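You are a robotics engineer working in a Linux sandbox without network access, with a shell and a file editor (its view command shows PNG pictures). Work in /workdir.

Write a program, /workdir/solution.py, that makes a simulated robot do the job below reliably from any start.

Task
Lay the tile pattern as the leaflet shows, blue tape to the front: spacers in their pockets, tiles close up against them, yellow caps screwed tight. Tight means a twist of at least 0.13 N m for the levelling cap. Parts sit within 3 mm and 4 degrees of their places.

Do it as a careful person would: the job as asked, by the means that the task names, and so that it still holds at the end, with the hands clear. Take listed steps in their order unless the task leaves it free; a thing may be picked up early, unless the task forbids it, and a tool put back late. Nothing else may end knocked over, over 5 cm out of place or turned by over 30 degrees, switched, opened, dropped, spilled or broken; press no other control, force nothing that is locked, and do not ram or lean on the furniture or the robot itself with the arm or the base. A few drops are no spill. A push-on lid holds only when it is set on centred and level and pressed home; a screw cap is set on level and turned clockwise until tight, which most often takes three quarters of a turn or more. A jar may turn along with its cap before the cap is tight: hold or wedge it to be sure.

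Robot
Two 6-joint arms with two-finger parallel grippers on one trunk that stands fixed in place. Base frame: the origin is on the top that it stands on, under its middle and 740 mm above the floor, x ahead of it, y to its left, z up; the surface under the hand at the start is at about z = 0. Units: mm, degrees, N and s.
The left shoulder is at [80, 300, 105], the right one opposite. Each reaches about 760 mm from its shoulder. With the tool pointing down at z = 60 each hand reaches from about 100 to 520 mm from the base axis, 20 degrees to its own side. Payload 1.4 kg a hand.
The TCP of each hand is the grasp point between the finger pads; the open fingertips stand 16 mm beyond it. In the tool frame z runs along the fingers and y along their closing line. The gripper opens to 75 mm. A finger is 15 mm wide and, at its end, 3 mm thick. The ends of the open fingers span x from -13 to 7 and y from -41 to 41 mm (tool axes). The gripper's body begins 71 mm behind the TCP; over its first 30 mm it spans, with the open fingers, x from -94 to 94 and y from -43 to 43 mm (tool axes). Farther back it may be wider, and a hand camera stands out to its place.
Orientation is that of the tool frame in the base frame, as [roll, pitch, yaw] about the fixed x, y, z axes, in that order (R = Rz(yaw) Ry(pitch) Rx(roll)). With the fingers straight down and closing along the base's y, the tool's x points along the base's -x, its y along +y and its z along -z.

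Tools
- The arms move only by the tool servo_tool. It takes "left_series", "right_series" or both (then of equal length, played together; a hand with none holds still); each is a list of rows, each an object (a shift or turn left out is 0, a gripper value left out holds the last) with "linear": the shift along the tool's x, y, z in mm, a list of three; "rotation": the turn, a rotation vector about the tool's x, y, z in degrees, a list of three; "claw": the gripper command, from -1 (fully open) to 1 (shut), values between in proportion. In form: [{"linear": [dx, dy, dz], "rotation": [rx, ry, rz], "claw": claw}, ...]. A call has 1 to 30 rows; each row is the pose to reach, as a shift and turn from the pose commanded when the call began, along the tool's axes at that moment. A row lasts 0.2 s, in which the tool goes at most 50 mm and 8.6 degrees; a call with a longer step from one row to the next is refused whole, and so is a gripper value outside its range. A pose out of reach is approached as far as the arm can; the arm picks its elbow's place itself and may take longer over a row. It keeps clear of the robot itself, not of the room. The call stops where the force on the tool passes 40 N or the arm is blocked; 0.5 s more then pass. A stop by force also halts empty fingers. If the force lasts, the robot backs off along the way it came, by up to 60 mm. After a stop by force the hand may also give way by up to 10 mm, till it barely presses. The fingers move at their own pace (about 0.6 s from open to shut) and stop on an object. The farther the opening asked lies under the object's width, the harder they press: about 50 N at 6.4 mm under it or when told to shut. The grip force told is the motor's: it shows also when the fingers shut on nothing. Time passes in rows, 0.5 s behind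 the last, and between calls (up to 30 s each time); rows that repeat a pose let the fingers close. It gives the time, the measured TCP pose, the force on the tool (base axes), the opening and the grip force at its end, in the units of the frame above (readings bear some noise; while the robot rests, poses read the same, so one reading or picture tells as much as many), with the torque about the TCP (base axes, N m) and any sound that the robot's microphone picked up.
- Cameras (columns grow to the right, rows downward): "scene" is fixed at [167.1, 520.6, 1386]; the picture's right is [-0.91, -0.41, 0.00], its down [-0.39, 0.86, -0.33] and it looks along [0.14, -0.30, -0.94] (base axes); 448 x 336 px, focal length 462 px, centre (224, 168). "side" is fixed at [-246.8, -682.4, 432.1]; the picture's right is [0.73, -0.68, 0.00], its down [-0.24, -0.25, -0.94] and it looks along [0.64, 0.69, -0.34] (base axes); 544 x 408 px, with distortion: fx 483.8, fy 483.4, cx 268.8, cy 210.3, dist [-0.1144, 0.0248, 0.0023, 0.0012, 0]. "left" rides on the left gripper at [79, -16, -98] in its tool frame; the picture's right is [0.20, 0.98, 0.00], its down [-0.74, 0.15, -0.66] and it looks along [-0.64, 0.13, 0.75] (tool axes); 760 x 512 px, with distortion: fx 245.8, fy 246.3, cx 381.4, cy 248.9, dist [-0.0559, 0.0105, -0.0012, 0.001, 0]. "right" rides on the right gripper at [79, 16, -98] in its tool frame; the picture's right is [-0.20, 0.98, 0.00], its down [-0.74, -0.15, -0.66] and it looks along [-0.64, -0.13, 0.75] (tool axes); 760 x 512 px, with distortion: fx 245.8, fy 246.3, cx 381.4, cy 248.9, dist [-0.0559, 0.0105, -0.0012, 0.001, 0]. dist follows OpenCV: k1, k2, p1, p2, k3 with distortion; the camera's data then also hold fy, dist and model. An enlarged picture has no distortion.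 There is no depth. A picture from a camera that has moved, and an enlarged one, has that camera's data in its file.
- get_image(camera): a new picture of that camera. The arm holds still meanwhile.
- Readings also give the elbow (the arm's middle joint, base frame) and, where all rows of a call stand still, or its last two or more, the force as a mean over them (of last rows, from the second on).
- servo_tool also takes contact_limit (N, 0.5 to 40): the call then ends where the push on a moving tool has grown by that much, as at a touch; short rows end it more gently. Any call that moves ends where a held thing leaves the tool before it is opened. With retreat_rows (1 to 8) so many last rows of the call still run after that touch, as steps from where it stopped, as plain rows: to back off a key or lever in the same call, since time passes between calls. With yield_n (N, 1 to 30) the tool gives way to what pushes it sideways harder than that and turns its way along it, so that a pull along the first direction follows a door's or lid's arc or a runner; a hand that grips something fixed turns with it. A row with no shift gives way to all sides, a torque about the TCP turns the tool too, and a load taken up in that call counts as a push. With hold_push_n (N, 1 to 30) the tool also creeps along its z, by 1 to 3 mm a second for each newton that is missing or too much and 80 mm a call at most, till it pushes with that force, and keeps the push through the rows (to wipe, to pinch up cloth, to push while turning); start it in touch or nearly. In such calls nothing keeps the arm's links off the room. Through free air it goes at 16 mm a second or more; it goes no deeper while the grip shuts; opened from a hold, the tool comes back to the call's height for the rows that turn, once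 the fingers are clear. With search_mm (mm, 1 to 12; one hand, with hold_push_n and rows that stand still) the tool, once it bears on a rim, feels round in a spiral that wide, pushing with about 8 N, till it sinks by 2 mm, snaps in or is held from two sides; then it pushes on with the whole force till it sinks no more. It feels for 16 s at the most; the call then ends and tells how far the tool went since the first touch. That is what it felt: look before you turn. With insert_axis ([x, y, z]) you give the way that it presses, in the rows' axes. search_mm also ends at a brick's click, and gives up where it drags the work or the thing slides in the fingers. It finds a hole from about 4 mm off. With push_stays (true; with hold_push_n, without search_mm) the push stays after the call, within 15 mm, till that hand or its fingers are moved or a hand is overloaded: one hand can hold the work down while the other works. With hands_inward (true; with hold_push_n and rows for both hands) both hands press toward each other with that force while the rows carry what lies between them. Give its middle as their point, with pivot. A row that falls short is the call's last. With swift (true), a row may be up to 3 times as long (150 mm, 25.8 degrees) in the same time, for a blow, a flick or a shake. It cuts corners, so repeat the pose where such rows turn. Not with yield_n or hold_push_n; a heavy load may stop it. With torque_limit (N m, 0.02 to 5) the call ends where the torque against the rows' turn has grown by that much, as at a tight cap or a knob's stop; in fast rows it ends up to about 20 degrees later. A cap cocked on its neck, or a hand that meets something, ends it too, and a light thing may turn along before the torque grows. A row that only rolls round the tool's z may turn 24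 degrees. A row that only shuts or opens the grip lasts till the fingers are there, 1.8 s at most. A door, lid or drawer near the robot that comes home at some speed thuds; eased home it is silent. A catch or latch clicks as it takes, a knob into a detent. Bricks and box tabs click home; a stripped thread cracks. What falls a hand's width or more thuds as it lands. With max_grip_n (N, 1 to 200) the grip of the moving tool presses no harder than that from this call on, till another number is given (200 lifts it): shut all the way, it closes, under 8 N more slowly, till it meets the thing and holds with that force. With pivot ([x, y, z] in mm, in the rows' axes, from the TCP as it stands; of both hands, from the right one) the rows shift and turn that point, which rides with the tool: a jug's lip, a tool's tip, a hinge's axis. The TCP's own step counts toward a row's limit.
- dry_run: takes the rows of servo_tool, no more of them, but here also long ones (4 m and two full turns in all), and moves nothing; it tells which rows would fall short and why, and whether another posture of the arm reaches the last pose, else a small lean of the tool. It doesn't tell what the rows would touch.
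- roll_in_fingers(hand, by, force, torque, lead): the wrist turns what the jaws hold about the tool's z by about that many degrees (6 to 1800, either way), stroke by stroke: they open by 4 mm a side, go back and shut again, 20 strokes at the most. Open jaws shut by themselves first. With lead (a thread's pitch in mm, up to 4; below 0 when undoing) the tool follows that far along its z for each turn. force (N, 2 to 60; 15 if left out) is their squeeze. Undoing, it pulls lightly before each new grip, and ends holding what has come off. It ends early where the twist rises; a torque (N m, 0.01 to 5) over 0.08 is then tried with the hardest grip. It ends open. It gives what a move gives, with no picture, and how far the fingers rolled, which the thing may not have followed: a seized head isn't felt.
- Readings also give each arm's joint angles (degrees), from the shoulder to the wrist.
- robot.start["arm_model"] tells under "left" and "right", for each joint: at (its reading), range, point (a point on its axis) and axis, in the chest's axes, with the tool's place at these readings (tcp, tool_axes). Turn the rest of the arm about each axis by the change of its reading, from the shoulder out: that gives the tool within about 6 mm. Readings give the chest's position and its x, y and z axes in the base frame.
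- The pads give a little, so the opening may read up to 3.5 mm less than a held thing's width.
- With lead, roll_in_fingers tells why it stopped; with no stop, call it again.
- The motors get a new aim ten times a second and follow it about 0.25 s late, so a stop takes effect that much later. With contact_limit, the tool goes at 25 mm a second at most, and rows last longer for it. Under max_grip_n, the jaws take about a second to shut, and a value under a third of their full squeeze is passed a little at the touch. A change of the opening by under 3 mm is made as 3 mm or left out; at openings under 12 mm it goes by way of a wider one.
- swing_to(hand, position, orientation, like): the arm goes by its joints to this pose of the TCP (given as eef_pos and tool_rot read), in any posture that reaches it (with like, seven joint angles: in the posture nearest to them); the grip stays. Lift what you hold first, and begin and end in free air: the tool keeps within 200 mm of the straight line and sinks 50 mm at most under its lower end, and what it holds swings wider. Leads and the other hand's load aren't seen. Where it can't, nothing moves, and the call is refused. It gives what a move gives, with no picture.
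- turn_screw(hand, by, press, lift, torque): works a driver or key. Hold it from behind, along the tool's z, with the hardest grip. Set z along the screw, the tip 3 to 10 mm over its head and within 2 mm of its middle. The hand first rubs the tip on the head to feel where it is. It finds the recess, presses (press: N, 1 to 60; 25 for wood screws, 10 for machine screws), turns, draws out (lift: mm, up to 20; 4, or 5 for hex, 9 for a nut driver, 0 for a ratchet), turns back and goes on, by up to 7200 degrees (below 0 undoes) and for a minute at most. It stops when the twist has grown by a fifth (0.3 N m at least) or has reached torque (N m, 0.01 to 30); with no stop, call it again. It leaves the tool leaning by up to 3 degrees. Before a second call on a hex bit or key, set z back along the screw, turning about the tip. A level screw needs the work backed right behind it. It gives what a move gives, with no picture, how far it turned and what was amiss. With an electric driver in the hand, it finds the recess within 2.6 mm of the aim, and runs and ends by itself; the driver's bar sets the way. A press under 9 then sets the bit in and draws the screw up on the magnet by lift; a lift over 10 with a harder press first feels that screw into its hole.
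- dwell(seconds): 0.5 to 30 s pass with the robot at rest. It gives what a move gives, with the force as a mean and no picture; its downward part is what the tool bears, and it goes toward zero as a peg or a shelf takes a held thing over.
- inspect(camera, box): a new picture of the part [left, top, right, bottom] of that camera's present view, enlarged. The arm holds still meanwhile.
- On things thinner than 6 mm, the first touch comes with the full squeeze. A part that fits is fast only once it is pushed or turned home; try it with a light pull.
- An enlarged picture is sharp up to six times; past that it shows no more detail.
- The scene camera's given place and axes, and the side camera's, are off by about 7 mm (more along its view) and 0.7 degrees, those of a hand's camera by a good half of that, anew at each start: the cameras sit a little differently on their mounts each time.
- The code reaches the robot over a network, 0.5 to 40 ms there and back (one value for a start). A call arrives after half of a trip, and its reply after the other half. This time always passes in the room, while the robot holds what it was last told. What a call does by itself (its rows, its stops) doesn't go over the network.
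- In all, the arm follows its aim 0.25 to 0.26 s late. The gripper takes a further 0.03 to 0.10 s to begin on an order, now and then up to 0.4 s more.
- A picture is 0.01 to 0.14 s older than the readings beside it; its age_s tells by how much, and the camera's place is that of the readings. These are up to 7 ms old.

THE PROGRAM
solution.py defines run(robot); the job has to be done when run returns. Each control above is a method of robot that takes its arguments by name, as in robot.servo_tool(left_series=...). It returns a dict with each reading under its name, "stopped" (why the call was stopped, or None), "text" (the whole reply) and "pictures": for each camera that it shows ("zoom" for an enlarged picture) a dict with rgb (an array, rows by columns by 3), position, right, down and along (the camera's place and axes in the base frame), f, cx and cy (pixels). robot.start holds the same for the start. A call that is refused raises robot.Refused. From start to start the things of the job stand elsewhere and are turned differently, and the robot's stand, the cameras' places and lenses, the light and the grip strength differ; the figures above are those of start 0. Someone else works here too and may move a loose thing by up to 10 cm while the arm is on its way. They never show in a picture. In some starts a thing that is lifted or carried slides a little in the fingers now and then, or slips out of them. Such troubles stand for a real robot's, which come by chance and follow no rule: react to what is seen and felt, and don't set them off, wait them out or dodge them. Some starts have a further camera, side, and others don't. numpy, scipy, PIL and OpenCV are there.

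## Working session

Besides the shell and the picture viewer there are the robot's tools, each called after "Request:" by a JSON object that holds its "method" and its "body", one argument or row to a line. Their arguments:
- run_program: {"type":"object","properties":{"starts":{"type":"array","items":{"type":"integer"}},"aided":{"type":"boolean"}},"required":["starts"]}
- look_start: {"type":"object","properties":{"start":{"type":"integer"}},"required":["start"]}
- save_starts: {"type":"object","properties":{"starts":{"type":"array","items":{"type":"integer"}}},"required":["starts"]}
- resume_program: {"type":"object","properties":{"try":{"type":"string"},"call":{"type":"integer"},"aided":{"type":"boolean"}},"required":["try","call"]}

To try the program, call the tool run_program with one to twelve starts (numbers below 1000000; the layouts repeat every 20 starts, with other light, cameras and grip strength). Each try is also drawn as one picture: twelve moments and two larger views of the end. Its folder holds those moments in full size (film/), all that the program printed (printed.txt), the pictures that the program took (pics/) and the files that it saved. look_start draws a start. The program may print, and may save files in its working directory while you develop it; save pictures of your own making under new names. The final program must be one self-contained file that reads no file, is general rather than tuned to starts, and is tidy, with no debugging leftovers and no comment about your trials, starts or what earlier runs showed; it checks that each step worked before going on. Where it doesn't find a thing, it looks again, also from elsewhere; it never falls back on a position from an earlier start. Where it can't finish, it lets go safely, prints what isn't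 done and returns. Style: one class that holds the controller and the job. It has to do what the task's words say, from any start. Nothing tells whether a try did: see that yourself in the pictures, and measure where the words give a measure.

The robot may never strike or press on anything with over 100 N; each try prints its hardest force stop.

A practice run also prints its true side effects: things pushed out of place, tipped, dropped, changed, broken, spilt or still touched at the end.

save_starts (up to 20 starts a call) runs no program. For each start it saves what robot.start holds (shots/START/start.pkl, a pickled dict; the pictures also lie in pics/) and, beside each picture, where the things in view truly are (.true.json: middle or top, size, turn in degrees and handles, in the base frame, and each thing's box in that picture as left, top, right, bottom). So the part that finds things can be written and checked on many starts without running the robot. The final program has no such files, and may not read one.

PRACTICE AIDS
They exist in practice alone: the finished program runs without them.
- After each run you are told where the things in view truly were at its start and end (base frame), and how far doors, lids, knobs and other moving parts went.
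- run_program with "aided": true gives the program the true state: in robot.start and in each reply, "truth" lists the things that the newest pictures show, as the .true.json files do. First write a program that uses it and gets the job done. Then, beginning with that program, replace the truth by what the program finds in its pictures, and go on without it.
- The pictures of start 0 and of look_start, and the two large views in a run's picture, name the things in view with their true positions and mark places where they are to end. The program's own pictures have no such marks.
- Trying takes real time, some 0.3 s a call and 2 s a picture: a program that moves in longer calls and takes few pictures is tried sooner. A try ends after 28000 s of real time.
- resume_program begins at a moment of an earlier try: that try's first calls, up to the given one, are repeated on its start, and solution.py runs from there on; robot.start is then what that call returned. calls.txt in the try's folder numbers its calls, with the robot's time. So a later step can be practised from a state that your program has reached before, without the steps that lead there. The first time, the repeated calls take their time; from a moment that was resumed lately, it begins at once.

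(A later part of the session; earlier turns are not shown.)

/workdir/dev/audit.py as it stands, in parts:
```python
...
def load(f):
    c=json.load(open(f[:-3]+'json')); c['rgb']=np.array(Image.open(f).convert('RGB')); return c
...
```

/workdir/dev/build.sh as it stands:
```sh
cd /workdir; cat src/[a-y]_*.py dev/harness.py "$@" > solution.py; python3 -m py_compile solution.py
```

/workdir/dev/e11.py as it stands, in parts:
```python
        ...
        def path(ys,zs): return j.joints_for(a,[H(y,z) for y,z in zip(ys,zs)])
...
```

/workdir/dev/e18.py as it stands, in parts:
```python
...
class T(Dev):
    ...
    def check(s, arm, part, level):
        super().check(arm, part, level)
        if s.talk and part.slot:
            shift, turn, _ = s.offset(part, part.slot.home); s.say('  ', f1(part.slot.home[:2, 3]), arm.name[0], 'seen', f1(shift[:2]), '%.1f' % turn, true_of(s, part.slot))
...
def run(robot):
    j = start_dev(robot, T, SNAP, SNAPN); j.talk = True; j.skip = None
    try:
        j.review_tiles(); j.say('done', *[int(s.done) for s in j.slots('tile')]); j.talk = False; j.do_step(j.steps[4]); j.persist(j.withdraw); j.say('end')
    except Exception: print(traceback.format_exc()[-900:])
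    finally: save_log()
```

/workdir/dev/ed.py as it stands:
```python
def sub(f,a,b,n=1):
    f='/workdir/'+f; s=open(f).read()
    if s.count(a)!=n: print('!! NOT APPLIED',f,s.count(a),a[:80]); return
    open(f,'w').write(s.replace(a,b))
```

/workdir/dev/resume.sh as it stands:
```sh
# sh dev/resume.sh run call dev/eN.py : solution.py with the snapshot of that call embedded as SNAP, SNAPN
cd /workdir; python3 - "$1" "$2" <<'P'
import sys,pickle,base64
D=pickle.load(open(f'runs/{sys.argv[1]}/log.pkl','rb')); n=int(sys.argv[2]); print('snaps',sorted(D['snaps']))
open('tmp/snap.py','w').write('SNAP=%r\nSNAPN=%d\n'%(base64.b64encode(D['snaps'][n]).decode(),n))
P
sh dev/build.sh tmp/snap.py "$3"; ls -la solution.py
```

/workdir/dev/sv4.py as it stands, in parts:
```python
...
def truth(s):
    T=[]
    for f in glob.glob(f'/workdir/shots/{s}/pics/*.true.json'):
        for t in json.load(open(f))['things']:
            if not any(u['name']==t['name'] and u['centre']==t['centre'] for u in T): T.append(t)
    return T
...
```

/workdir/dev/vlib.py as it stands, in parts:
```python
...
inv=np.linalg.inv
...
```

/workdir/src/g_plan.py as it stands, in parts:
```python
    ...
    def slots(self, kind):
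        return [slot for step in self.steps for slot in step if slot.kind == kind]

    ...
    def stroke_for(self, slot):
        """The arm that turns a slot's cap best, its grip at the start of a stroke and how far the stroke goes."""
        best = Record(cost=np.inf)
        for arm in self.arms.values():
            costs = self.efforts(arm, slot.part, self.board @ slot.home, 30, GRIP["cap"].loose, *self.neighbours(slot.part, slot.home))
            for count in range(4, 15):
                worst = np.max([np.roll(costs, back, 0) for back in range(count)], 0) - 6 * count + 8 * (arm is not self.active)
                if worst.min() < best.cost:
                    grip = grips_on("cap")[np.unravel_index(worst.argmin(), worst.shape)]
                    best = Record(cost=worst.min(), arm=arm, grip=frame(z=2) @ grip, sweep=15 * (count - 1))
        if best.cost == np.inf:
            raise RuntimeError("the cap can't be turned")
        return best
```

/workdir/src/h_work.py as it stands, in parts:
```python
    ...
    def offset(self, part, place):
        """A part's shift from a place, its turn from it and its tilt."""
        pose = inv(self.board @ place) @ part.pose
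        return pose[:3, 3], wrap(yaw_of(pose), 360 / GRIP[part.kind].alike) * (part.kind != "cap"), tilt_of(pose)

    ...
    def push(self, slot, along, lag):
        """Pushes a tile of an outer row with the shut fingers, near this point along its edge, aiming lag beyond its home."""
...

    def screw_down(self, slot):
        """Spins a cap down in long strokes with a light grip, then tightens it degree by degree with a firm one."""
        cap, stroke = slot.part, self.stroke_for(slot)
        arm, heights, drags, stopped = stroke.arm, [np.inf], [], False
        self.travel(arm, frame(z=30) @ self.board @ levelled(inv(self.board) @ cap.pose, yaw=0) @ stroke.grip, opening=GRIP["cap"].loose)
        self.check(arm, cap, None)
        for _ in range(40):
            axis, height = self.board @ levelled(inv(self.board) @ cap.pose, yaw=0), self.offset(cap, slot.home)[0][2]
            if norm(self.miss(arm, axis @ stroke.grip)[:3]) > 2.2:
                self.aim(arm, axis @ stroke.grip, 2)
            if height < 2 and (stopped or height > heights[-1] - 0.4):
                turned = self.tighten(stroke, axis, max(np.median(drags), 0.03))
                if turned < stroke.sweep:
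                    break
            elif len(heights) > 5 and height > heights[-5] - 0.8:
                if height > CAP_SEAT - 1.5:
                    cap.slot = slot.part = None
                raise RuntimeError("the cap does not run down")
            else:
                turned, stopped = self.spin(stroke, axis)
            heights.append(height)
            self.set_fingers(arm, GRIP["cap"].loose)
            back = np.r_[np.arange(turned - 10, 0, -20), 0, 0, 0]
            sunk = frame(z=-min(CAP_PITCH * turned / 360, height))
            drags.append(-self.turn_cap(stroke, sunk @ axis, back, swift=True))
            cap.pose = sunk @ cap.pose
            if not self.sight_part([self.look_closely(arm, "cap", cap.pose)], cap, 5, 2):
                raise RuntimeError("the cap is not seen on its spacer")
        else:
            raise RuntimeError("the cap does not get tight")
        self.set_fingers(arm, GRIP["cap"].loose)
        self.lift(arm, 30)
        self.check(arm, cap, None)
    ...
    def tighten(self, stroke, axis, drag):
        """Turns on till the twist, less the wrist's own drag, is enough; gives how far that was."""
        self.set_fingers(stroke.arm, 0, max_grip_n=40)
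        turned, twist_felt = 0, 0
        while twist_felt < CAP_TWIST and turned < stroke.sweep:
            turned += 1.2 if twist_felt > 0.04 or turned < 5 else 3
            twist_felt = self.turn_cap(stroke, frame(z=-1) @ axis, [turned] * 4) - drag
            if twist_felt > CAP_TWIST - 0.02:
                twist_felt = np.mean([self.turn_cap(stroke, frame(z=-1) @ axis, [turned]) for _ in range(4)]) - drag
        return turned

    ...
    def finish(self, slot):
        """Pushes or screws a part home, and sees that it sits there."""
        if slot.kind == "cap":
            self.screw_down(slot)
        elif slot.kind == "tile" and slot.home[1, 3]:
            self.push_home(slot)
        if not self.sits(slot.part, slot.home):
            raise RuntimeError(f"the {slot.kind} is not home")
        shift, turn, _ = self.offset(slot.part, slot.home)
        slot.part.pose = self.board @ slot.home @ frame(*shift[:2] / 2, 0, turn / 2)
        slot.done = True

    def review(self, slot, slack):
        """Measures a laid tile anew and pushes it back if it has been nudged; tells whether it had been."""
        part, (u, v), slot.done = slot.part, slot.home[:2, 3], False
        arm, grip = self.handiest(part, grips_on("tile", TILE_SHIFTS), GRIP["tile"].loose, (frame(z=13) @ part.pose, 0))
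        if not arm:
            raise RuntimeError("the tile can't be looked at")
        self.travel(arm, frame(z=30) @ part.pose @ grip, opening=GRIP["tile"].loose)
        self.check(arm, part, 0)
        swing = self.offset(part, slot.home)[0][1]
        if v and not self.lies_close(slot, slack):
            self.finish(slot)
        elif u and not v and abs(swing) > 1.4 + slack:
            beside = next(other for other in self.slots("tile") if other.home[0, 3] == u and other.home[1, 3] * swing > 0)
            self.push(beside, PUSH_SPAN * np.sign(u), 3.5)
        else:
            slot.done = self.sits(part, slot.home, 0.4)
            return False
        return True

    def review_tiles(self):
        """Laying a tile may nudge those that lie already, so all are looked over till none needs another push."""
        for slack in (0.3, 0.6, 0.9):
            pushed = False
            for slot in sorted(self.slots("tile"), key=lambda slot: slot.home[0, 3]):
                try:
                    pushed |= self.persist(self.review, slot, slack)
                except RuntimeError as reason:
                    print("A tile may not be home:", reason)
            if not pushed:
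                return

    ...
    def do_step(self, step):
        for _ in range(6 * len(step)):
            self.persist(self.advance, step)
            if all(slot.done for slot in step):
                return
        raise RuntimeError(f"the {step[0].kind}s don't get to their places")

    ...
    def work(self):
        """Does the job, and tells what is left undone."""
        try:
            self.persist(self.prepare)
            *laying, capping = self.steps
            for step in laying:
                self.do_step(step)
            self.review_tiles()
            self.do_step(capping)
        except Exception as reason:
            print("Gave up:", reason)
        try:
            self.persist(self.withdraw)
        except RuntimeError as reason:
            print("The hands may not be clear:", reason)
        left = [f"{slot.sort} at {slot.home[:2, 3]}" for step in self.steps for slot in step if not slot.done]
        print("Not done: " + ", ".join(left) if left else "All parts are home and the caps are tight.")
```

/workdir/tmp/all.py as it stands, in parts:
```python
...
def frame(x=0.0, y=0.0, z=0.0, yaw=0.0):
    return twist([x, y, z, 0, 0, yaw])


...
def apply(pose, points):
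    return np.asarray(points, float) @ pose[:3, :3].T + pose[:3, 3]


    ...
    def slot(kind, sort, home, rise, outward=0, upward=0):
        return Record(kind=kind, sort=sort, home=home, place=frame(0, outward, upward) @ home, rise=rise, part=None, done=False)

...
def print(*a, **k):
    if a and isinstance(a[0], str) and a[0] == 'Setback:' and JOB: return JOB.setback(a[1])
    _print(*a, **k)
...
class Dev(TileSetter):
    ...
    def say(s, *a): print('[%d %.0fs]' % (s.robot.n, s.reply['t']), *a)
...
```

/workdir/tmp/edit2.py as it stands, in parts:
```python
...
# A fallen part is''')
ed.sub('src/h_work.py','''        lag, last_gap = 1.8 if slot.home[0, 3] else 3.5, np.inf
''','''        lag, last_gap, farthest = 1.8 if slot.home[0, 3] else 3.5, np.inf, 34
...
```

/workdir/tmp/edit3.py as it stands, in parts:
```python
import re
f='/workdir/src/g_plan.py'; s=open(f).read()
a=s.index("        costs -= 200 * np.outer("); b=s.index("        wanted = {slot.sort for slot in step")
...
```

```bash
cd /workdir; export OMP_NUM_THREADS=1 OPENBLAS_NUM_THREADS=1
cat > tmp/capmove.py <<'P'
import sys; sys.path.insert(0,'/workdir/dev')
from lib import *
np.set_printoptions(precision=1,suppress=True,linewidth=220,sign=' ')
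for d in sorted(glob.glob('runs/%s*'%sys.argv[1])):
    if not os.path.exists(d+'/truth.pkl'): continue
    T=pickle.load(open(d+'/truth.pkl','rb')); board=None; last={}; print(d)
    notes=[l for l in open(d+'/notes.txt')]; n0=next((int(l.split()[0][1:]) for l in notes if 'bring cap' in l),None)
    if n0 is None: continue
    for n,stack,things in T:
        things=things['things'] if isinstance(things,dict) else things
        board=next((t for t in things if t['name']=='backer board'),board)
        if not board: continue
        B=frame(*board['centre'][:2],0,board['yaw'])
        for t in things:
            u,v,_=apply(inv(B),t['centre'])
            if 'tile' in t['name'] and abs(u)<170 and abs(v)<120 and t['centre'][2]<31:
                k=(round(u/104),round(v/54)); s=np.array([u-104*k[0],v-54*k[1],(t['yaw']-board['yaw']+45)%90-45])
                if n>n0 and k in last and np.abs(s-last[k][1]).max()>0.3 and len(sys.argv)>2:
                    prev=[l for l in notes if int(l.split()[0][1:])<=n][-2:]
                    print('  ',last[k][0],'->',n,k,last[k][1],'->',s,'|',' || '.join(p.strip()[:60] for p in prev))
                if n<=n0: last[k]=(n,s,s)
                elif k in last: last[k]=(n,s,last[k][2])
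    for k in sorted(last): print('    ',k,last[k][2],'->',last[k][1],'  ***' if np.abs(last[k][1]-last[k][2]).max()>1.2 else '')
P
python3 tmp/capmove.py 040 v; python3 tmp/capmove.py 032 | grep -e runs -e '\*\*\*'
```

```text
runs/040_start739
   518 -> 519 (1, 1) [-1.  0.  0.] -> [-1.  0. -1.] | [518 980s]   aim x1 0.3 -0.6 1.2 -0.2 0.0 0.2 || [519 981s]   took; seen off 1.5 -0.4 0.8 -0.4 0.4 0.0 width 
   525 -> 526 (-1, 1) [ 0.  0. -1.] -> [ 0.  1. -1.] | [524 992s]   lower (21, 10, 4.5) calls 1 0.1 0.3 8.6 -0.1 -0 || [525 994s]   lower (10, -4, 6.4) calls 1 -1.0 -1.2 -0.5 -0.1
   536 -> 537 (-1, 1) [ 0.  1. -1.] -> [ 0.  0. -1.] | [533 1007s]   check q 0.61 0.77 53.1 -26.8 19.4 0.3 0.0 0.2 || [536 1014s]   aim x3 -0.3 -0.8 -0.5 0.1 -0.2 -0.0
   537 -> 538 (-1, 1) [ 0.  0. -1.] -> [ 0.  1. -1.] | [536 1014s]   aim x3 -0.3 -0.8 -0.5 0.1 -0.2 -0.0 || [538 1023s]   spin at 53.1 -26.8 10.4 miss -0.3 -0.8 -0.5 ->
   537 -> 538 (0, -1) [ 1.  1.  0.] -> [-0.  1.  0.] | [536 1014s]   aim x3 -0.3 -0.8 -0.5 0.1 -0.2 -0.0 || [538 1023s]   spin at 53.1 -26.8 10.4 miss -0.3 -0.8 -0.5 ->
   537 -> 538 (0, 0) [-1.  0.  0.] -> [-1.  1.  0.] | [536 1014s]   aim x3 -0.3 -0.8 -0.5 0.1 -0.2 -0.0 || [538 1023s]   spin at 53.1 -26.8 10.4 miss -0.3 -0.8 -0.5 ->
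   547 -> 548 (0, -1) [-0.  1.  0.] -> [-0.  0. -1.] | [542 1029s]   aim x1 -0.3 0.7 0.6 0.1 -0.1 0.1 || [544 1037s]   spin at 51.9 -26.6 9.1 miss -0.3 0.7 0.6 -> 19
   547 -> 548 (0, 0) [-1.  1.  0.] -> [-1.  0.  0.] | [542 1029s]   aim x1 -0.3 0.7 0.6 0.1 -0.1 0.1 || [544 1037s]   spin at 51.9 -26.6 9.1 miss -0.3 0.7 0.6 -> 19
   548 -> 549 (0, -1) [-0.  0. -1.] -> [-0.  0.  0.] | [544 1037s]   spin at 51.9 -26.6 9.1 miss -0.3 0.7 0.6 -> 19 || [549 1049s]   spin at 52.0 -27.1 7.5 miss -0.2 1.5 -0.8 -> 1
   552 -> 553 (0, -1) [-0.  0.  0.] -> [-0.  0. -1.] | [544 1037s]   spin at 51.9 -26.6 9.1 miss -0.3 0.7 0.6 -> 19 || [549 1049s]   spin at 52.0 -27.1 7.5 miss -0.2 1.5 -0.8 -> 1
   563 -> 564 (1, -1) [-0.  0.  0.] -> [ 1.  0.  0.] | [559 1071s]   spin at 51.4 -27.2 4.9 miss 0.6 1.9 -0.8 -> 19 || [564 1083s]   spin at 51.7 -27.0 3.9 miss -1.1 -0.1 0.4 -> 1
   563 -> 564 (0, -1) [-0.  0. -1.] -> [-0.  0.  0.] | [559 1071s]   spin at 51.4 -27.2 4.9 miss 0.6 1.9 -0.8 -> 19 || [564 1083s]   spin at 51.7 -27.0 3.9 miss -1.1 -0.1 0.4 -> 1
   563 -> 564 (0, 0) [-1.  0.  0.] -> [-1.  1.  0.] | [559 1071s]   spin at 51.4 -27.2 4.9 miss 0.6 1.9 -0.8 -> 19 || [564 1083s]   spin at 51.7 -27.0 3.9 miss -1.1 -0.1 0.4 -> 1
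   568 -> 569 (0, -1) [-0.  0.  0.] -> [-0.  0. -1.] | [564 1083s]   spin at 51.7 -27.0 3.9 miss -1.1 -0.1 0.4 -> 1 || [568 1089s]   aim x1 -1.1 1.0 0.5 0.3 -0.2 -0.2
   569 -> 570 (0, -1) [-0.  0. -1.] -> [-0.  0.  0.] | [568 1089s]   aim x1 -1.1 1.0 0.5 0.3 -0.2 -0.2 || [570 1096s]   spin at 51.6 -27.2 2.2 miss -1.1 1.0 0.5 -> 19
   570 -> 571 (1, -1) [ 1.  0.  0.] -> [-0.  0.  0.] | [568 1089s]   aim x1 -1.1 1.0 0.5 0.3 -0.2 -0.2 || [570 1096s]   spin at 51.6 -27.2 2.2 miss -1.1 1.0 0.5 -> 19
   575 -> 576 (1, -1) [-0.  0.  0.] -> [-0. -1.  0.] | [574 1102s]   aim x1 -0.2 0.2 0.1 0.1 0.0 -0.2 || [576 1109s]   spin at 51.5 -27.2 1.0 miss -0.2 0.2 0.1 -> 10
   575 -> 576 (0, -1) [-0.  0.  0.] -> [-1.  0.  0.] | [574 1102s]   aim x1 -0.2 0.2 0.1 0.1 0.0 -0.2 || [576 1109s]   spin at 51.5 -27.2 1.0 miss -0.2 0.2 0.1 -> 10
   575 -> 576 (0, 0) [-1.  1.  0.] -> [-1.  0.  0.] | [574 1102s]   aim x1 -0.2 0.2 0.1 0.1 0.0 -0.2 || [576 1109s]   spin at 51.5 -27.2 1.0 miss -0.2 0.2 0.1 -> 10
   589 -> 590 (0, -1) [-1.  0.  0.] -> [-0.  0.  0.] | [576 1109s]   spin at 51.5 -27.2 1.0 miss -0.2 0.2 0.1 -> 10 || [581 1115s]   aim x2 -1.3 0.2 -1.0 -0.1 -0.1 -0.2
   590 -> 591 (0, -1) [-0.  0.  0.] -> [-1.  0.  0.] | [576 1109s]   spin at 51.5 -27.2 1.0 miss -0.2 0.2 0.1 -> 10 || [581 1115s]   aim x2 -1.3 0.2 -1.0 -0.1 -0.1 -0.2
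   591 -> 592 (0, 0) [-1.  0.  0.] -> [-1.  1.  0.] | [576 1109s]   spin at 51.5 -27.2 1.0 miss -0.2 0.2 0.1 -> 10 || [581 1115s]   aim x2 -1.3 0.2 -1.0 -0.1 -0.1 -0.2
   612 -> 613 (1, 1) [-1.  0. -1.] -> [ 0.  0.  0.] | [612 1164s]   aim x3 -0.1 -1.0 1.1 0.0 -0.1 0.2 || [613 1166s]   lower (21, 10, 4.5) calls 1 -0.3 -0.1 5.9 0.2 
   613 -> 614 (0, 0) [-1.  1.  0.] -> [ 0.  0.  0.] | [613 1166s]   lower (21, 10, 4.5) calls 1 -0.3 -0.1 5.9 0.2  || [614 1167s]   lower (10, -4, 6.4) calls 1 0.1 0.6 -0.5 0.6 0
   625 -> 626 (1, 0) [ 0.  2.  2.] -> [ 0.  1.  2.] | [624 1187s]   aim x2 0.2 -0.2 0.5 0.1 -0.0 -0.1 || [626 1194s]   spin at 51.9 26.8 10.3 miss 0.2 -0.2 0.5 -> 19
   645 -> 646 (1, 0) [ 0.  1.  2.] -> [ 0.  1.  1.] | [637 1220s]   spin at 51.7 27.2 7.6 miss 0.4 0.1 0.3 -> 195  || [642 1231s]   spin at 52.0 27.6 6.1 miss 0.1 0.3 0.6 -> 195 
   646 -> 647 (1, 0) [ 0.  1.  1.] -> [ 0.  1.  2.] | [642 1231s]   spin at 52.0 27.6 6.1 miss 0.1 0.3 0.6 -> 195  || [647 1242s]   spin at 51.8 27.6 5.1 miss 0.0 1.2 0.8 -> 195 
   662 -> 663 (1, 1) [ 0.  0.  0.] -> [ 1.  0.  0.] | [661 1270s]   aim x1 -0.3 0.3 -0.3 0.2 0.0 -0.0 || [663 1276s]   spin at 51.8 26.9 0.7 miss -0.3 0.3 -0.3 -> 82
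   662 -> 663 (0, 0) [ 0.  0.  0.] -> [-1.  0.  0.] | [661 1270s]   aim x1 -0.3 0.3 -0.3 0.2 0.0 -0.0 || [663 1276s]   spin at 51.8 26.9 0.7 miss -0.3 0.3 -0.3 -> 82
   666 -> 667 (1, 0) [ 0.  1.  2.] -> [ 0.  1.  1.] | [661 1270s]   aim x1 -0.3 0.3 -0.3 0.2 0.0 -0.0 || [663 1276s]   spin at 51.8 26.9 0.7 miss -0.3 0.3 -0.3 -> 82
   668 -> 669 (1, 0) [ 0.  1.  1.] -> [ 0.  1.  2.] | [661 1270s]   aim x1 -0.3 0.3 -0.3 0.2 0.0 -0.0 || [663 1276s]   spin at 51.8 26.9 0.7 miss -0.3 0.3 -0.3 -> 82
   668 -> 669 (1, -1) [-0. -1.  0.] -> [-0.  0.  0.] | [661 1270s]   aim x1 -0.3 0.3 -0.3 0.2 0.0 -0.0 || [663 1276s]   spin at 51.8 26.9 0.7 miss -0.3 0.3 -0.3 -> 82
   701 -> 702 (0, 0) [-1.  0.  0.] -> [ 0.  0.  0.] | [700 1345s]   aim x1 -0.8 0.6 0.8 -0.1 -0.3 0.1 || [702 1352s]   spin at -51.9 -27.1 9.9 miss -0.8 0.6 0.8 -> 1
   707 -> 708 (-1, -1) [-0.  1.  0.] -> [-0.  1. -1.] | [702 1352s]   spin at -51.9 -27.1 9.9 miss -0.8 0.6 0.8 -> 1 || [707 1359s]   aim x2 -1.2 0.5 -1.0 0.1 -0.2 0.0
   723 -> 724 (0, -1) [-1.  0.  0.] -> [-0.  0. -1.] | [718 1384s]   aim x1 -0.7 0.2 -0.7 -0.2 0.1 0.2 || [720 1392s]   spin at -51.4 -27.4 5.7 miss -0.7 0.2 -0.7 -> 
   724 -> 725 (0, -1) [-0.  0. -1.] -> [-0.  0.  0.] | [720 1392s]   spin at -51.4 -27.4 5.7 miss -0.7 0.2 -0.7 ->  || [725 1403s]   spin at -51.3 -27.5 4.2 miss -0.2 -1.7 -1.3 ->
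   730 -> 731 (-1, -1) [-0.  1. -1.] -> [-0.  1.  0.] | [729 1409s]   aim x1 -0.3 0.2 1.0 -0.2 -0.1 0.1 || [731 1417s]   spin at -51.5 -27.3 2.8 miss -0.3 0.2 1.0 -> 1
   734 -> 735 (-1, -1) [-0.  1.  0.] -> [-0.  1. -1.] | [729 1409s]   aim x1 -0.3 0.2 1.0 -0.2 -0.1 0.1 || [731 1417s]   spin at -51.5 -27.3 2.8 miss -0.3 0.2 1.0 -> 1
   740 -> 741 (-1, -1) [-0.  1. -1.] -> [-0.  1.  0.] | [736 1428s]   spin at -51.4 -27.5 1.5 miss -0.5 0.1 -1.2 ->  || [741 1437s]   spin at -51.5 -27.5 0.1 miss -0.3 -1.3 -0.3 ->
   744 -> 745 (-1, -1) [-0.  1.  0.] -> [-0.  1. -1.] | [736 1428s]   spin at -51.4 -27.5 1.5 miss -0.5 0.1 -1.2 ->  || [741 1437s]   spin at -51.5 -27.5 0.1 miss -0.3 -1.3 -0.3 ->
   748 -> 749 (-1, -1) [-0.  1. -1.] -> [-0.  1.  0.] | [736 1428s]   spin at -51.4 -27.5 1.5 miss -0.5 0.1 -1.2 ->  || [741 1437s]   spin at -51.5 -27.5 0.1 miss -0.3 -1.3 -0.3 ->
   753 -> 754 (-1, 1) [ 0.  1. -1.] -> [ 1.  1. -1.] | [736 1428s]   spin at -51.4 -27.5 1.5 miss -0.5 0.1 -1.2 ->  || [741 1437s]   spin at -51.5 -27.5 0.1 miss -0.3 -1.3 -0.3 ->
   775 -> 776 (-1, 1) [ 1.  1. -1.] -> [ 0.  2.  1.] | [775 1484s]   lower (21, 10, 4.5) calls 1 -0.4 0.8 9.8 -0.1  || [776 1486s]   lower (10, -4, 6.4) calls 1 -0.1 1.0 -0.6 -0.2
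   786 -> 787 (-1, 0) [ 0.  2. -1.] -> [ 0.  1. -1.] | [784 1498s]   check q 0.59 0.83 -51.5 26.9 19.4 -0.0 0.0 -13 || [786 1503s]   aim x2 0.6 1.8 -0.5 -0.1 0.0 0.2
   787 -> 788 (1, 0) [ 0.  1.  2.] -> [ 0.  1.  1.] | [786 1503s]   aim x2 0.6 1.8 -0.5 -0.1 0.0 0.2 || [788 1510s]   spin at -51.5 26.9 10.4 miss 0.6 1.8 -0.5 -> 1
   787 -> 788 (-1, 0) [ 0.  1. -1.] -> [ 0.  2. -1.] | [786 1503s]   aim x2 0.6 1.8 -0.5 -0.1 0.0 0.2 || [788 1510s]   spin at -51.5 26.9 10.4 miss 0.6 1.8 -0.5 -> 1
   798 -> 799 (-1, 0) [ 0.  2. -1.] -> [ 0.  1. -1.] | [793 1520s]   spin at -51.2 26.8 8.8 miss -0.3 0.1 -1.4 -> 1 || [798 1528s]   aim x2 -0.4 0.8 -0.6 -0.0 -0.2 0.4
   799 -> 800 (-1, 0) [ 0.  1. -1.] -> [ 0.  2. -1.] | [798 1528s]   aim x2 -0.4 0.8 -0.6 -0.0 -0.2 0.4 || [800 1536s]   spin at -51.4 27.1 7.6 miss -0.4 0.8 -0.6 -> 1
   824 -> 825 (-1, 0) [ 0.  2. -1.] -> [ 0.  1. -1.] | [820 1580s]   spin at -52.0 26.8 2.1 miss -0.8 0.3 -0.9 -> 1 || [825 1591s]   spin at -51.6 26.7 0.6 miss -1.4 -0.6 -0.6 -> 
   824 -> 825 (0, 0) [ 0.  0.  0.] -> [ 0.  0.  1.] | [820 1580s]   spin at -52.0 26.8 2.1 miss -0.8 0.3 -0.9 -> 1 || [825 1591s]   spin at -51.6 26.7 0.6 miss -1.4 -0.6 -0.6 -> 
   831 -> 832 (-1, 0) [ 0.  1. -1.] -> [ 0.  2. -1.] | [820 1580s]   spin at -52.0 26.8 2.1 miss -0.8 0.3 -0.9 -> 1 || [825 1591s]   spin at -51.6 26.7 0.6 miss -1.4 -0.6 -0.6 -> 
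   838 -> 839 (-1, 0) [ 0.  2. -1.] -> [ 0.  2.  0.] | [820 1580s]   spin at -52.0 26.8 2.1 miss -0.8 0.3 -0.9 -> 1 || [825 1591s]   spin at -51.6 26.7 0.6 miss -1.4 -0.6 -0.6 -> 
   838 -> 839 (0, 0) [ 0.  0.  1.] -> [ 0.  0.  0.] | [820 1580s]   spin at -52.0 26.8 2.1 miss -0.8 0.3 -0.9 -> 1 || [825 1591s]   spin at -51.6 26.7 0.6 miss -1.4 -0.6 -0.6 -> 
   843 -> 844 (-1, 0) [ 0.  2.  0.] -> [ 0.  1. -1.] | [820 1580s]   spin at -52.0 26.8 2.1 miss -0.8 0.3 -0.9 -> 1 || [825 1591s]   spin at -51.6 26.7 0.6 miss -1.4 -0.6 -0.6 -> 
   848 -> 849 (-1, 0) [ 0.  1. -1.] -> [ 0.  1.  0.] | [820 1580s]   spin at -52.0 26.8 2.1 miss -0.8 0.3 -0.9 -> 1 || [825 1591s]   spin at -51.6 26.7 0.6 miss -1.4 -0.6 -0.6 -> 
   848 -> 849 (0, 1) [ 0.  1.  0.] -> [ 1.  1.  0.] | [820 1580s]   spin at -52.0 26.8 2.1 miss -0.8 0.3 -0.9 -> 1 || [825 1591s]   spin at -51.6 26.7 0.6 miss -1.4 -0.6 -0.6 -> 
   853 -> 854 (0, 0) [ 0.  0.  0.] -> [ 0.  0.  1.] | [820 1580s]   spin at -52.0 26.8 2.1 miss -0.8 0.3 -0.9 -> 1 || [825 1591s]   spin at -51.6 26.7 0.6 miss -1.4 -0.6 -0.6 -> 
   856 -> 857 (1, -1) [-0.  0.  0.] -> [-0. -1.  0.] | [820 1580s]   spin at -52.0 26.8 2.1 miss -0.8 0.3 -0.9 -> 1 || [825 1591s]   spin at -51.6 26.7 0.6 miss -1.4 -0.6 -0.6 -> 
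     (-1, -1) [-0.  1.  0.] -> [-0.  1.  0.] 
     (-1, 0) [ 0.  2. -1.] -> [ 0.  1.  0.] 
     (-1, 1) [ 0.  0. -1.] -> [ 0.  2.  1.]   ***
     (0, -1) [ 1.  1.  0.] -> [-0.  0.  0.] 
     (0, 0) [-1.  0.  0.] -> [ 0.  0.  1.] 
     (0, 1) [ 0.  1.  0.] -> [ 1.  1.  0.] 
     (1, -1) [-0.  0.  0.] -> [-0. -1.  0.] 
     (1, 0) [ 0.  2.  2.] -> [ 0.  1.  1.] 
     (1, 1) [-1.  0.  0.] -> [ 1.  0.  0.]   ***
runs/032_start402
runs/032_start403
runs/032_start408
runs/032_start512
     (0, 0) [-0.1  1.   0. ] -> [ 0.1 -1.   0. ]   ***
runs/032_start515
runs/032_start516
     (0, -1) [ 0.4  0.7  0. ] -> [ 0.2 -1.3  1. ]   ***
runs/032_start522
     (0, -1) [-1.  1.  1.] -> [-1. -1. -1.]   ***
runs/032_start538
```

```bash
cd /workdir; export OMP_NUM_THREADS=1 OPENBLAS_NUM_THREADS=1
python3 - <<'P'
import sys; sys.path.insert(0,'dev')
import ed
H='src/h_work.py'
ed.sub(H,'abs(swing) > 1.4 + slack','abs(swing) > 1.8 + slack')
ed.sub(H,'PUSH_SPAN * np.sign(u), 3.5)','PUSH_SPAN * np.sign(u), 4.5)')
ed.sub(H,'''    def screw_down(self, slot):
        """Spins a cap down in long strokes with a light grip, then tightens it degree by degree with a firm one."""
        cap, stroke = slot.part, self.stroke_for(slot)
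        arm, heights, drags, stopped = stroke.arm, [np.inf], [], False
''','''    def fasten(self, slot):
        """Screws a cap tight. That rocks its spacer, so the tiles that are still loose are looked over just before it clamps them."""
        def clamps(cap, tile):
            return norm(cap.home[:2, 3] - tile.home[:2, 3]) < 70

        stroke, tight = self.stroke_for(slot), [cap for cap in self.slots("cap") if cap.done]
        if self.offset(slot.part, slot.home)[0][2] > 1.5:
            self.screw_down(slot, stroke, 3.5)
            self.review_tiles([tile for tile in self.slots("tile") if clamps(slot, tile) and not any(clamps(cap, tile) for cap in tight)])
        self.screw_down(slot, stroke)

    def screw_down(self, slot, stroke, floor=-np.inf):
        """Spins a cap down in long strokes with a light grip, to this height over the tiles or till it can be tightened."""
        cap, arm, heights, stopped = slot.part, stroke.arm, [np.inf], False
''')
ed.sub(H,'''self.offset(cap, slot.home)[0][2]
            if norm(self.miss''','''self.offset(cap, slot.home)[0][2]
            if height < floor:
                break
            if norm(self.miss''')
ed.sub(H,'self.tighten(stroke, axis, max(np.median(drags), 0.03))','self.tighten(stroke, axis, max(np.median(stroke.drags), 0.03))')
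ed.sub(H,'            drags.append(-self','            stroke.drags.append(-self')
ed.sub(H,'''        """Turns on till the twist, less the wrist's own drag, is enough; gives how far that was."""''','''        """Turns on degree by degree with a firm grip till the twist, less the wrist's own drag, is enough; gives how far that was."""''')
ed.sub(H,'''            self.screw_down(slot)
        elif''','''            self.fasten(slot)
        elif''')
ed.sub(H,'''    def review_tiles(self):
        """Laying a tile may nudge those that lie already, so all are looked over till none needs another push."""''','''    def review_tiles(self, slots):
        """Work on one part may nudge the tiles near it; looks these over till none needs another push."""''')
ed.sub(H,'for slot in sorted(self.slots("tile"), key','for slot in sorted(slots, key')
ed.sub(H,'self.review_tiles()','self.review_tiles(self.slots("tile"))')
ed.sub('src/g_plan.py','sweep=15 * (count - 1))','sweep=15 * (count - 1), drags=[])')
s=open('dev/e18.py').read().replace("j.review_tiles(); j.say('done', *[int(s.done) for s in j.slots('tile')]); j.talk = False; j.do_step(j.steps[4]);","j.review_tiles(j.slots('tile')); j.say('caps'); j.do_step(j.steps[4]); j.say('done', *[int(s.done) for s in j.slots('tile')]);").replace("if s.talk and part.slot:","if s.talk and part.slot and part.kind == 'tile':")
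open('dev/e18.py','w').write(s)
P
sed -n '/def fasten/,/def spin/p' src/h_work.py
python3 dev/mock.py 039_start739 434 'T=j.slots("tile"); T[4].part.pose=j.board@T[4].home; j.review_tiles(T); j.do_step(j.steps[4]); print([s.done for st in j.steps for s in st])' ' ' | grep -v -e aim -e sight -e lower | cut -c1-110 | sed -n '10,60p;$p'
```

```text
    def fasten(self, slot):
        """Screws a cap tight. That rocks its spacer, so the tiles that are still loose are looked over just before it clamps them."""
        def clamps(cap, tile):
            return norm(cap.home[:2, 3] - tile.home[:2, 3]) < 70

        stroke, tight = self.stroke_for(slot), [cap for cap in self.slots("cap") if cap.done]
        if self.offset(slot.part, slot.home)[0][2] > 1.5:
            self.screw_down(slot, stroke, 3.5)
            self.review_tiles([tile for tile in self.slots("tile") if clamps(slot, tile) and not any(clamps(cap, tile) for cap in tight)])
        self.screw_down(slot, stroke)

    def screw_down(self, slot, stroke, floor=-np.inf):
        """Spins a cap down in long strokes with a light grip, to this height over the tiles or till it can be tightened."""
        cap, arm, heights, stopped = slot.part, stroke.arm, [np.inf], False
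        self.travel(arm, frame(z=30) @ self.board @ levelled(inv(self.board) @ cap.pose, yaw=0) @ stroke.grip, opening=GRIP["cap"].loose)
        self.check(arm, cap, None)
        for _ in range(40):
            axis, height = self.board @ levelled(inv(self.board) @ cap.pose, yaw=0), self.offset(cap, slot.home)[0][2]
            if height < floor:
                break
            if norm(self.miss(arm, axis @ stroke.grip)[:3]) > 2.2:
                self.aim(arm, axis @ stroke.grip, 2)
            if height < 2 and (stopped or height > heights[-1] - 0.4):
                turned = self.tighten(stroke, axis, max(np.median(stroke.drags), 0.03))
                if turned < stroke.sweep:
                    break
            elif len(heights) > 5 and height > heights[-5] - 0.8:
                if height > CAP_SEAT - 1.5:
                    cap.slot = slot.part = None
                raise RuntimeError("the cap does not run down")
            else:
                turned, stopped = self.spin(stroke, axis)
            heights.append(height)
            self.set_fingers(arm, GRIP["cap"].loose)
            back = np.r_[np.arange(turned - 10, 0, -20), 0, 0, 0]
            sunk = frame(z=-min(CAP_PITCH * turned / 360, height))
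            stroke.drags.append(-self.turn_cap(stroke, sunk @ axis, back, swift=True))
            cap.pose = sunk @ cap.pose
            if not self.sight_part([self.look_closely(arm, "cap", cap.pose)], cap, 5, 2):
                raise RuntimeError("the cap is not seen on its spacer")
        else:
            raise RuntimeError("the cap does not get tight")
        self.set_fingers(arm, GRIP["cap"].loose)
        self.lift(arm, 30)
        self.check(arm, cap, None)

    def spin(self, stroke, axis):
[462 30s]   check q 0.80 0.80 104.2 -54.1 0.0 0.0 -0.0 0.0
[462 30s] bring cap 265.8 -379.7 right cost 3 lean 0 to 52.0 -27.0 19.1 
[467 42s]   took; seen off 0.0 0.0 0.0 0.0 -0.0 0.0 width 24.0
[477 55s]   check q 0.80 0.80 52.2 -26.9 15.1 -0.0 -0.0 0.0
[477 55s]   stroke right sweep 195 lean 0 cost -82
[481 63s]   check q 0.80 0.80 52.2 -26.9 15.1 -0.0 -0.0 0.0
[484 70s]   spin at 52.2 -26.9 6.1 miss 0.0 -0.0 -0.0 -> 195 False T 0.00 w 24.0
[489 79s]   spin at 52.2 -26.9 4.7 miss 0.1 -0.0 -0.0 -> 195 False T 0.00 w 24.0
[496 84s]   check q 0.80 0.80 52.2 -26.8 12.4 -0.0 -0.0 0.0
[499 87s]   check q 0.80 0.80 -0.3 -0.1 0.0 -0.0 -0.0 0.0
[502 89s]   check q 0.80 0.80 0.3 -53.7 0.0 -0.0 -0.0 -0.1
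[505 91s]   check q 0.80 0.80 104.0 -0.0 0.0 -0.0 -0.0 0.0
[508 93s]   check q 0.80 0.80 104.2 -54.1 0.0 0.0 -0.0 0.0
[511 96s]   check q 0.80 0.80 52.2 -26.8 12.4 -0.0 -0.0 0.0
[514 103s]   spin at 52.2 -26.8 3.4 miss 0.0 -0.0 -0.0 -> 195 False T 0.00 w 24.0
[519 112s]   spin at 52.2 -26.8 2.0 miss 0.1 -0.0 -0.0 -> 195 False T 0.00 w 24.0
[524 120s]   spin at 52.2 -26.8 0.7 miss 0.1 -0.0 -0.0 -> 195 False T 0.00 w 24.0
[529 129s]   spin at 52.2 -26.8 0.0 miss 0.1 -0.0 -0.0 -> 195 False T 0.00 w 24.0
[538 137s]   tighten at 52.2 -26.8 0.0 drag 0.03 turned 1 0.25 0.25 0.25 0.25 0.25 0.25
[542 139s]   check q 0.80 0.80 52.2 -26.8 9.0 -0.0 -0.0 0.0
[542 139s]   done 0.1 0.1 0.0 0.0 0.0
[542 139s] bring cap 205.0 -374.4 right cost 1 lean 0 to 52.0 27.0 19.1 
[547 151s]   took; seen off -0.0 0.0 -0.0 -0.0 0.0 0.0 width 24.0
[557 162s]   check q 0.80 0.80 52.2 27.1 15.1 -0.0 0.0 120.0
[557 162s]   stroke right sweep 195 lean 4 cost -80
[561 173s]   check q 0.80 0.80 52.2 27.1 15.1 -0.0 0.0 120.0
[564 179s]   spin at 52.2 27.1 6.1 miss 0.0 0.0 -0.0 -> 195 False T 0.00 w 24.0
[569 188s]   spin at 52.2 27.1 4.7 miss -0.0 0.0 0.0 -> 195 False T 0.00 w 24.0
[576 194s]   check q 0.80 0.80 52.2 27.1 12.4 -0.0 0.0 120.0
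[579 197s]   check q 0.80 0.80 -0.0 54.0 0.0 -0.0 -0.0 0.0
[582 199s]   check q 0.80 0.80 103.8 54.1 0.0 -0.0 -0.0 -0.0
[585 203s]   check q 0.80 0.80 52.2 27.1 12.4 -0.0 0.0 120.0
[588 210s]   spin at 52.2 27.1 3.4 miss 0.0 0.0 -0.0 -> 195 False T 0.00 w 24.0
[593 218s]   spin at 52.2 27.2 2.0 miss -0.0 0.0 0.0 -> 195 False T 0.00 w 24.0
[598 227s]   spin at 52.2 27.2 0.7 miss -0.0 0.0 0.0 -> 195 False T 0.00 w 24.0
[603 235s]   spin at 52.2 27.2 0.0 miss -0.0 0.0 0.0 -> 195 False T 0.00 w 24.0
[612 244s]   tighten at 52.2 27.2 0.0 drag 0.03 turned 1 0.25 0.25 0.25 0.25 0.25 0.25
[616 246s]   check q 0.80 0.80 52.2 27.2 9.0 -0.0 0.0 120.0
[616 246s]   done 0.1 0.1 0.0 0.0 0.0
[616 246s] bring cap 444.8 -375.8 right cost 13 lean 12 to -52.0 -27.0 19.1 
[621 258s]   took; seen off 0.0 -0.0 0.0 -0.0 -0.0 -0.0 width 24.0
[631 271s]   check q 0.80 0.80 -51.9 -26.8 15.1 0.0 -0.0 -165.0
[631 271s]   stroke left sweep 195 lean 0 cost -75
[635 279s]   check q 0.80 0.80 -51.9 -26.8 15.1 0.0 -0.0 -165.0
[638 286s]   spin at -51.9 -26.8 6.1 miss -0.1 0.0 -0.0 -> 195 False T 0.00 w 24.0
[643 294s]   spin at -51.9 -26.8 4.7 miss 0.0 -0.0 -0.0 -> 195 False T 0.00 w 24.0
[650 300s]   check q 0.80 0.80 -51.9 -26.8 12.4 0.0 -0.0 -165.0
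[654 307s]   check q 0.80 0.80 -104.0 -0.0 0.0 -0.0 -0.0 0.0
[657 309s]   check q 0.80 0.80 -104.1 -54.3 0.0 -0.0 -0.0 0.1
[660 315s]   check q 0.80 0.80 -51.9 -26.8 12.4 0.0 -0.0 -165.0
[663 322s]   spin at -51.9 -26.8 3.4 miss -0.1 0.0 -0.0 -> 195 False T 0.00 w 24.0
end t 468 calls 765 cpu 7
```

```bash
cd /workdir; export OMP_NUM_THREADS=1 OPENBLAS_NUM_THREADS=1; sh dev/resume.sh 039_start739 434 dev/e18.py | tail -1
```

```text
-rw-r--r-- 1 agent agent 133785 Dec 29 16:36 solution.py
```

Request:
{"method": "resume_program", "body": {
  "try": "039_start739",
  "call": 434,
  "aided": true
}}

```text
start 739: the program ran to its end; ended at 1720 s after 495 calls; force stops 0; side effects: none; picture: runs/041_start739/film.png
truly, at the start (base frame, mm): backer board middle [320.0, 40.0, 23.0], turned -90.0 degrees; glazed tile middle [320.0, 425.0, 23.0], turned -90.0 degrees; glazed tile middle [215.0, 295.0, 23.0], turned -90.0 degrees; glazed tile middle [320.0, -215.0, 23.0], turned -90.0 degrees; glazed tile middle [425.0, 295.0, 23.0], turned -90.0 degrees; glazed tile middle [425.0, -215.0, 23.0], turned -90.0 degrees; glazed tile middle [215.0, 425.0, 23.0], turned -90.0 degrees; glazed tile middle [215.0, -215.0, 23.0], turned -90.0 degrees; glazed tile middle [320.0, 295.0, 23.0], turned -90.0 degrees; glazed tile middle [425.0, 425.0, 23.0], turned -90.0 degrees; levelling spacer middle [200.0, -310.0, 32.0], turned -90.0 degrees; levelling spacer middle [280.0, -310.0, 32.0], turned -90.0 degrees; levelling spacer middle [360.0, -310.0, 32.0], turned -90.0 degrees; levelling spacer middle [440.0, -310.0, 32.0], turned -90.0 degrees; levelling cap middle [200.0, -372.0, 24.0], turned -90.0 degrees; levelling cap middle [261.0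, -377.0, 24.0], turned 5.0 degrees
truly, at the end (base frame, mm): backer board middle [320.0, 40.0, 23.0], turned -90.0 degrees; glazed tile middle [321.0, -64.0, 29.0], turned 91.0 degrees; glazed tile middle [375.0, 144.0, 29.0], turned 90.0 degrees; glazed tile middle [266.0, -64.0, 29.0], turned 90.0 degrees; glazed tile middle [321.0, 144.0, 29.0], turned 89.0 degrees; glazed tile middle [373.0, -65.0, 29.0], turned 90.0 degrees; glazed tile middle [375.0, 39.0, 29.0], turned 90.0 degrees; glazed tile middle [266.0, 40.0, 29.0], turned 90.0 degrees; glazed tile middle [266.0, 144.0, 29.0], turned 90.0 degrees; glazed tile middle [320.0, 40.0, 29.0], turned 91.0 degrees; levelling spacer middle [347.0, -12.0, 41.0], turned 178.0 degrees; levelling spacer middle [293.0, 92.0, 41.0], turned 179.0 degrees; levelling spacer middle [347.0, 92.0, 41.0], turned -1.0 degrees; levelling cap middle [347.0, -12.0, 46.0], turned 22.0 degrees; levelling cap middle [293.0, -12.0, 46.0], turned -79.0 degrees; levelling cap middle [347.0, 92.0, 46.0], turned 26.0 degrees
[437 826s]    -104.0 0.0 r seen -0.4 1.1 -1.0 TRUE 0.0 2.0 -1
[441 842s]    -104.0 54.0 l seen 0.4 0.0 -0.6 TRUE 0.0 0.0 -1
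[444 846s]    -104.0 -54.0 l seen -0.6 -1.0 0.0 TRUE -0.0 -1.0 0
[444 846s] push -104.0 -54.0 along -1 lag 1.8
[450 854s]    -104.0 -54.0 l seen -0.5 0.1 0.0 TRUE -0.0 1.0 0
[453 859s]    0.0 0.0 l seen -0.5 -0.1 -0.1 TRUE -1.0 0.0 0
[456 866s]    0.0 54.0 l seen -0.4 3.9 -0.4 TRUE 0.0 4.0 0
[456 866s] push 0.0 54.0 along -2 lag 3.5
[463 877s]    0.0 54.0 l seen 0.0 0.1 0.1 TRUE 0.0 1.0 0
[466 882s]    0.0 -54.0 l seen 1.1 0.4 -0.1 TRUE 1.0 1.0 0
[469 887s]    104.0 0.0 l seen 0.2 2.2 2.2 TRUE 0.0 2.0 2
[469 887s] push 104.0 54.0 along 34 lag 4.5
[473 899s]    104.0 54.0 r seen -0.5 0.2 0.0 TRUE 0.0 0.0 0
[479 907s]    104.0 54.0 r seen -0.7 -0.6 -0.6 TRUE -1.0 -1.0 -1
[482 910s]    104.0 54.0 r seen -0.6 -0.6 -0.6 TRUE -1.0 -1.0 -1
[485 915s]    104.0 -54.0 r seen 0.5 -0.4 0.1 TRUE -0.0 0.0 0
[488 922s]    -104.0 0.0 r seen -0.1 1.0 -0.9 TRUE 0.0 2.0 -1
[492 935s]    -104.0 54.0 l seen 0.4 -0.0 -0.6 TRUE 0.0 0.0 -1
[495 939s]    -104.0 -54.0 l seen -0.4 0.2 -0.0 TRUE -0.0 1.0 0
[498 944s]    0.0 0.0 l seen -0.5 0.1 -0.0 TRUE -1.0 0.0 0
[501 948s]    0.0 54.0 l seen -0.0 0.3 0.2 TRUE 0.0 1.0 0
[504 953s]    0.0 -54.0 l seen 1.0 0.4 -0.1 TRUE 1.0 1.0 0
[507 958s]    104.0 0.0 l seen -0.2 1.4 1.5 TRUE 0.0 2.0 1
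[510 962s]    104.0 54.0 l seen -0.6 -0.9 -0.6 TRUE -1.0 -1.0 -1
[513 966s]    104.0 -54.0 l seen 0.6 -0.6 0.1 TRUE -0.0 0.0 0
[513 966s] caps
[568 1083s]    0.0 0.0 r seen -0.5 0.1 0.1 TRUE -1.0 1.0 0
[571 1088s]    0.0 -54.0 r seen 0.1 0.3 0.2 TRUE -0.0 0.0 0
[574 1092s]    104.0 0.0 r seen -0.1 1.2 1.6 TRUE 0.0 1.0 2
[577 1096s]    104.0 -54.0 r seen 0.5 -0.6 0.1 TRUE -0.0 0.0 0
[678 1273s]    0.0 54.0 r seen -0.1 0.3 0.4 TRUE 0.0 1.0 0
[681 1277s]    104.0 54.0 r seen 0.3 -0.5 -0.5 TRUE 0.0 -1.0 -1
[783 1454s]    -104.0 0.0 l seen -0.1 1.1 -0.9 TRUE 0.0 2.0 -1
[786 1458s]    -104.0 -54.0 l seen -0.4 0.1 -0.2 TRUE -0.0 1.0 0
[893 1661s]    -104.0 54.0 l seen 0.5 0.4 -0.4 TRUE 1.0 1.0 0
[926 1713s] done 1 1 1 1 1 1 1 1 1
[929 1720s] end
```

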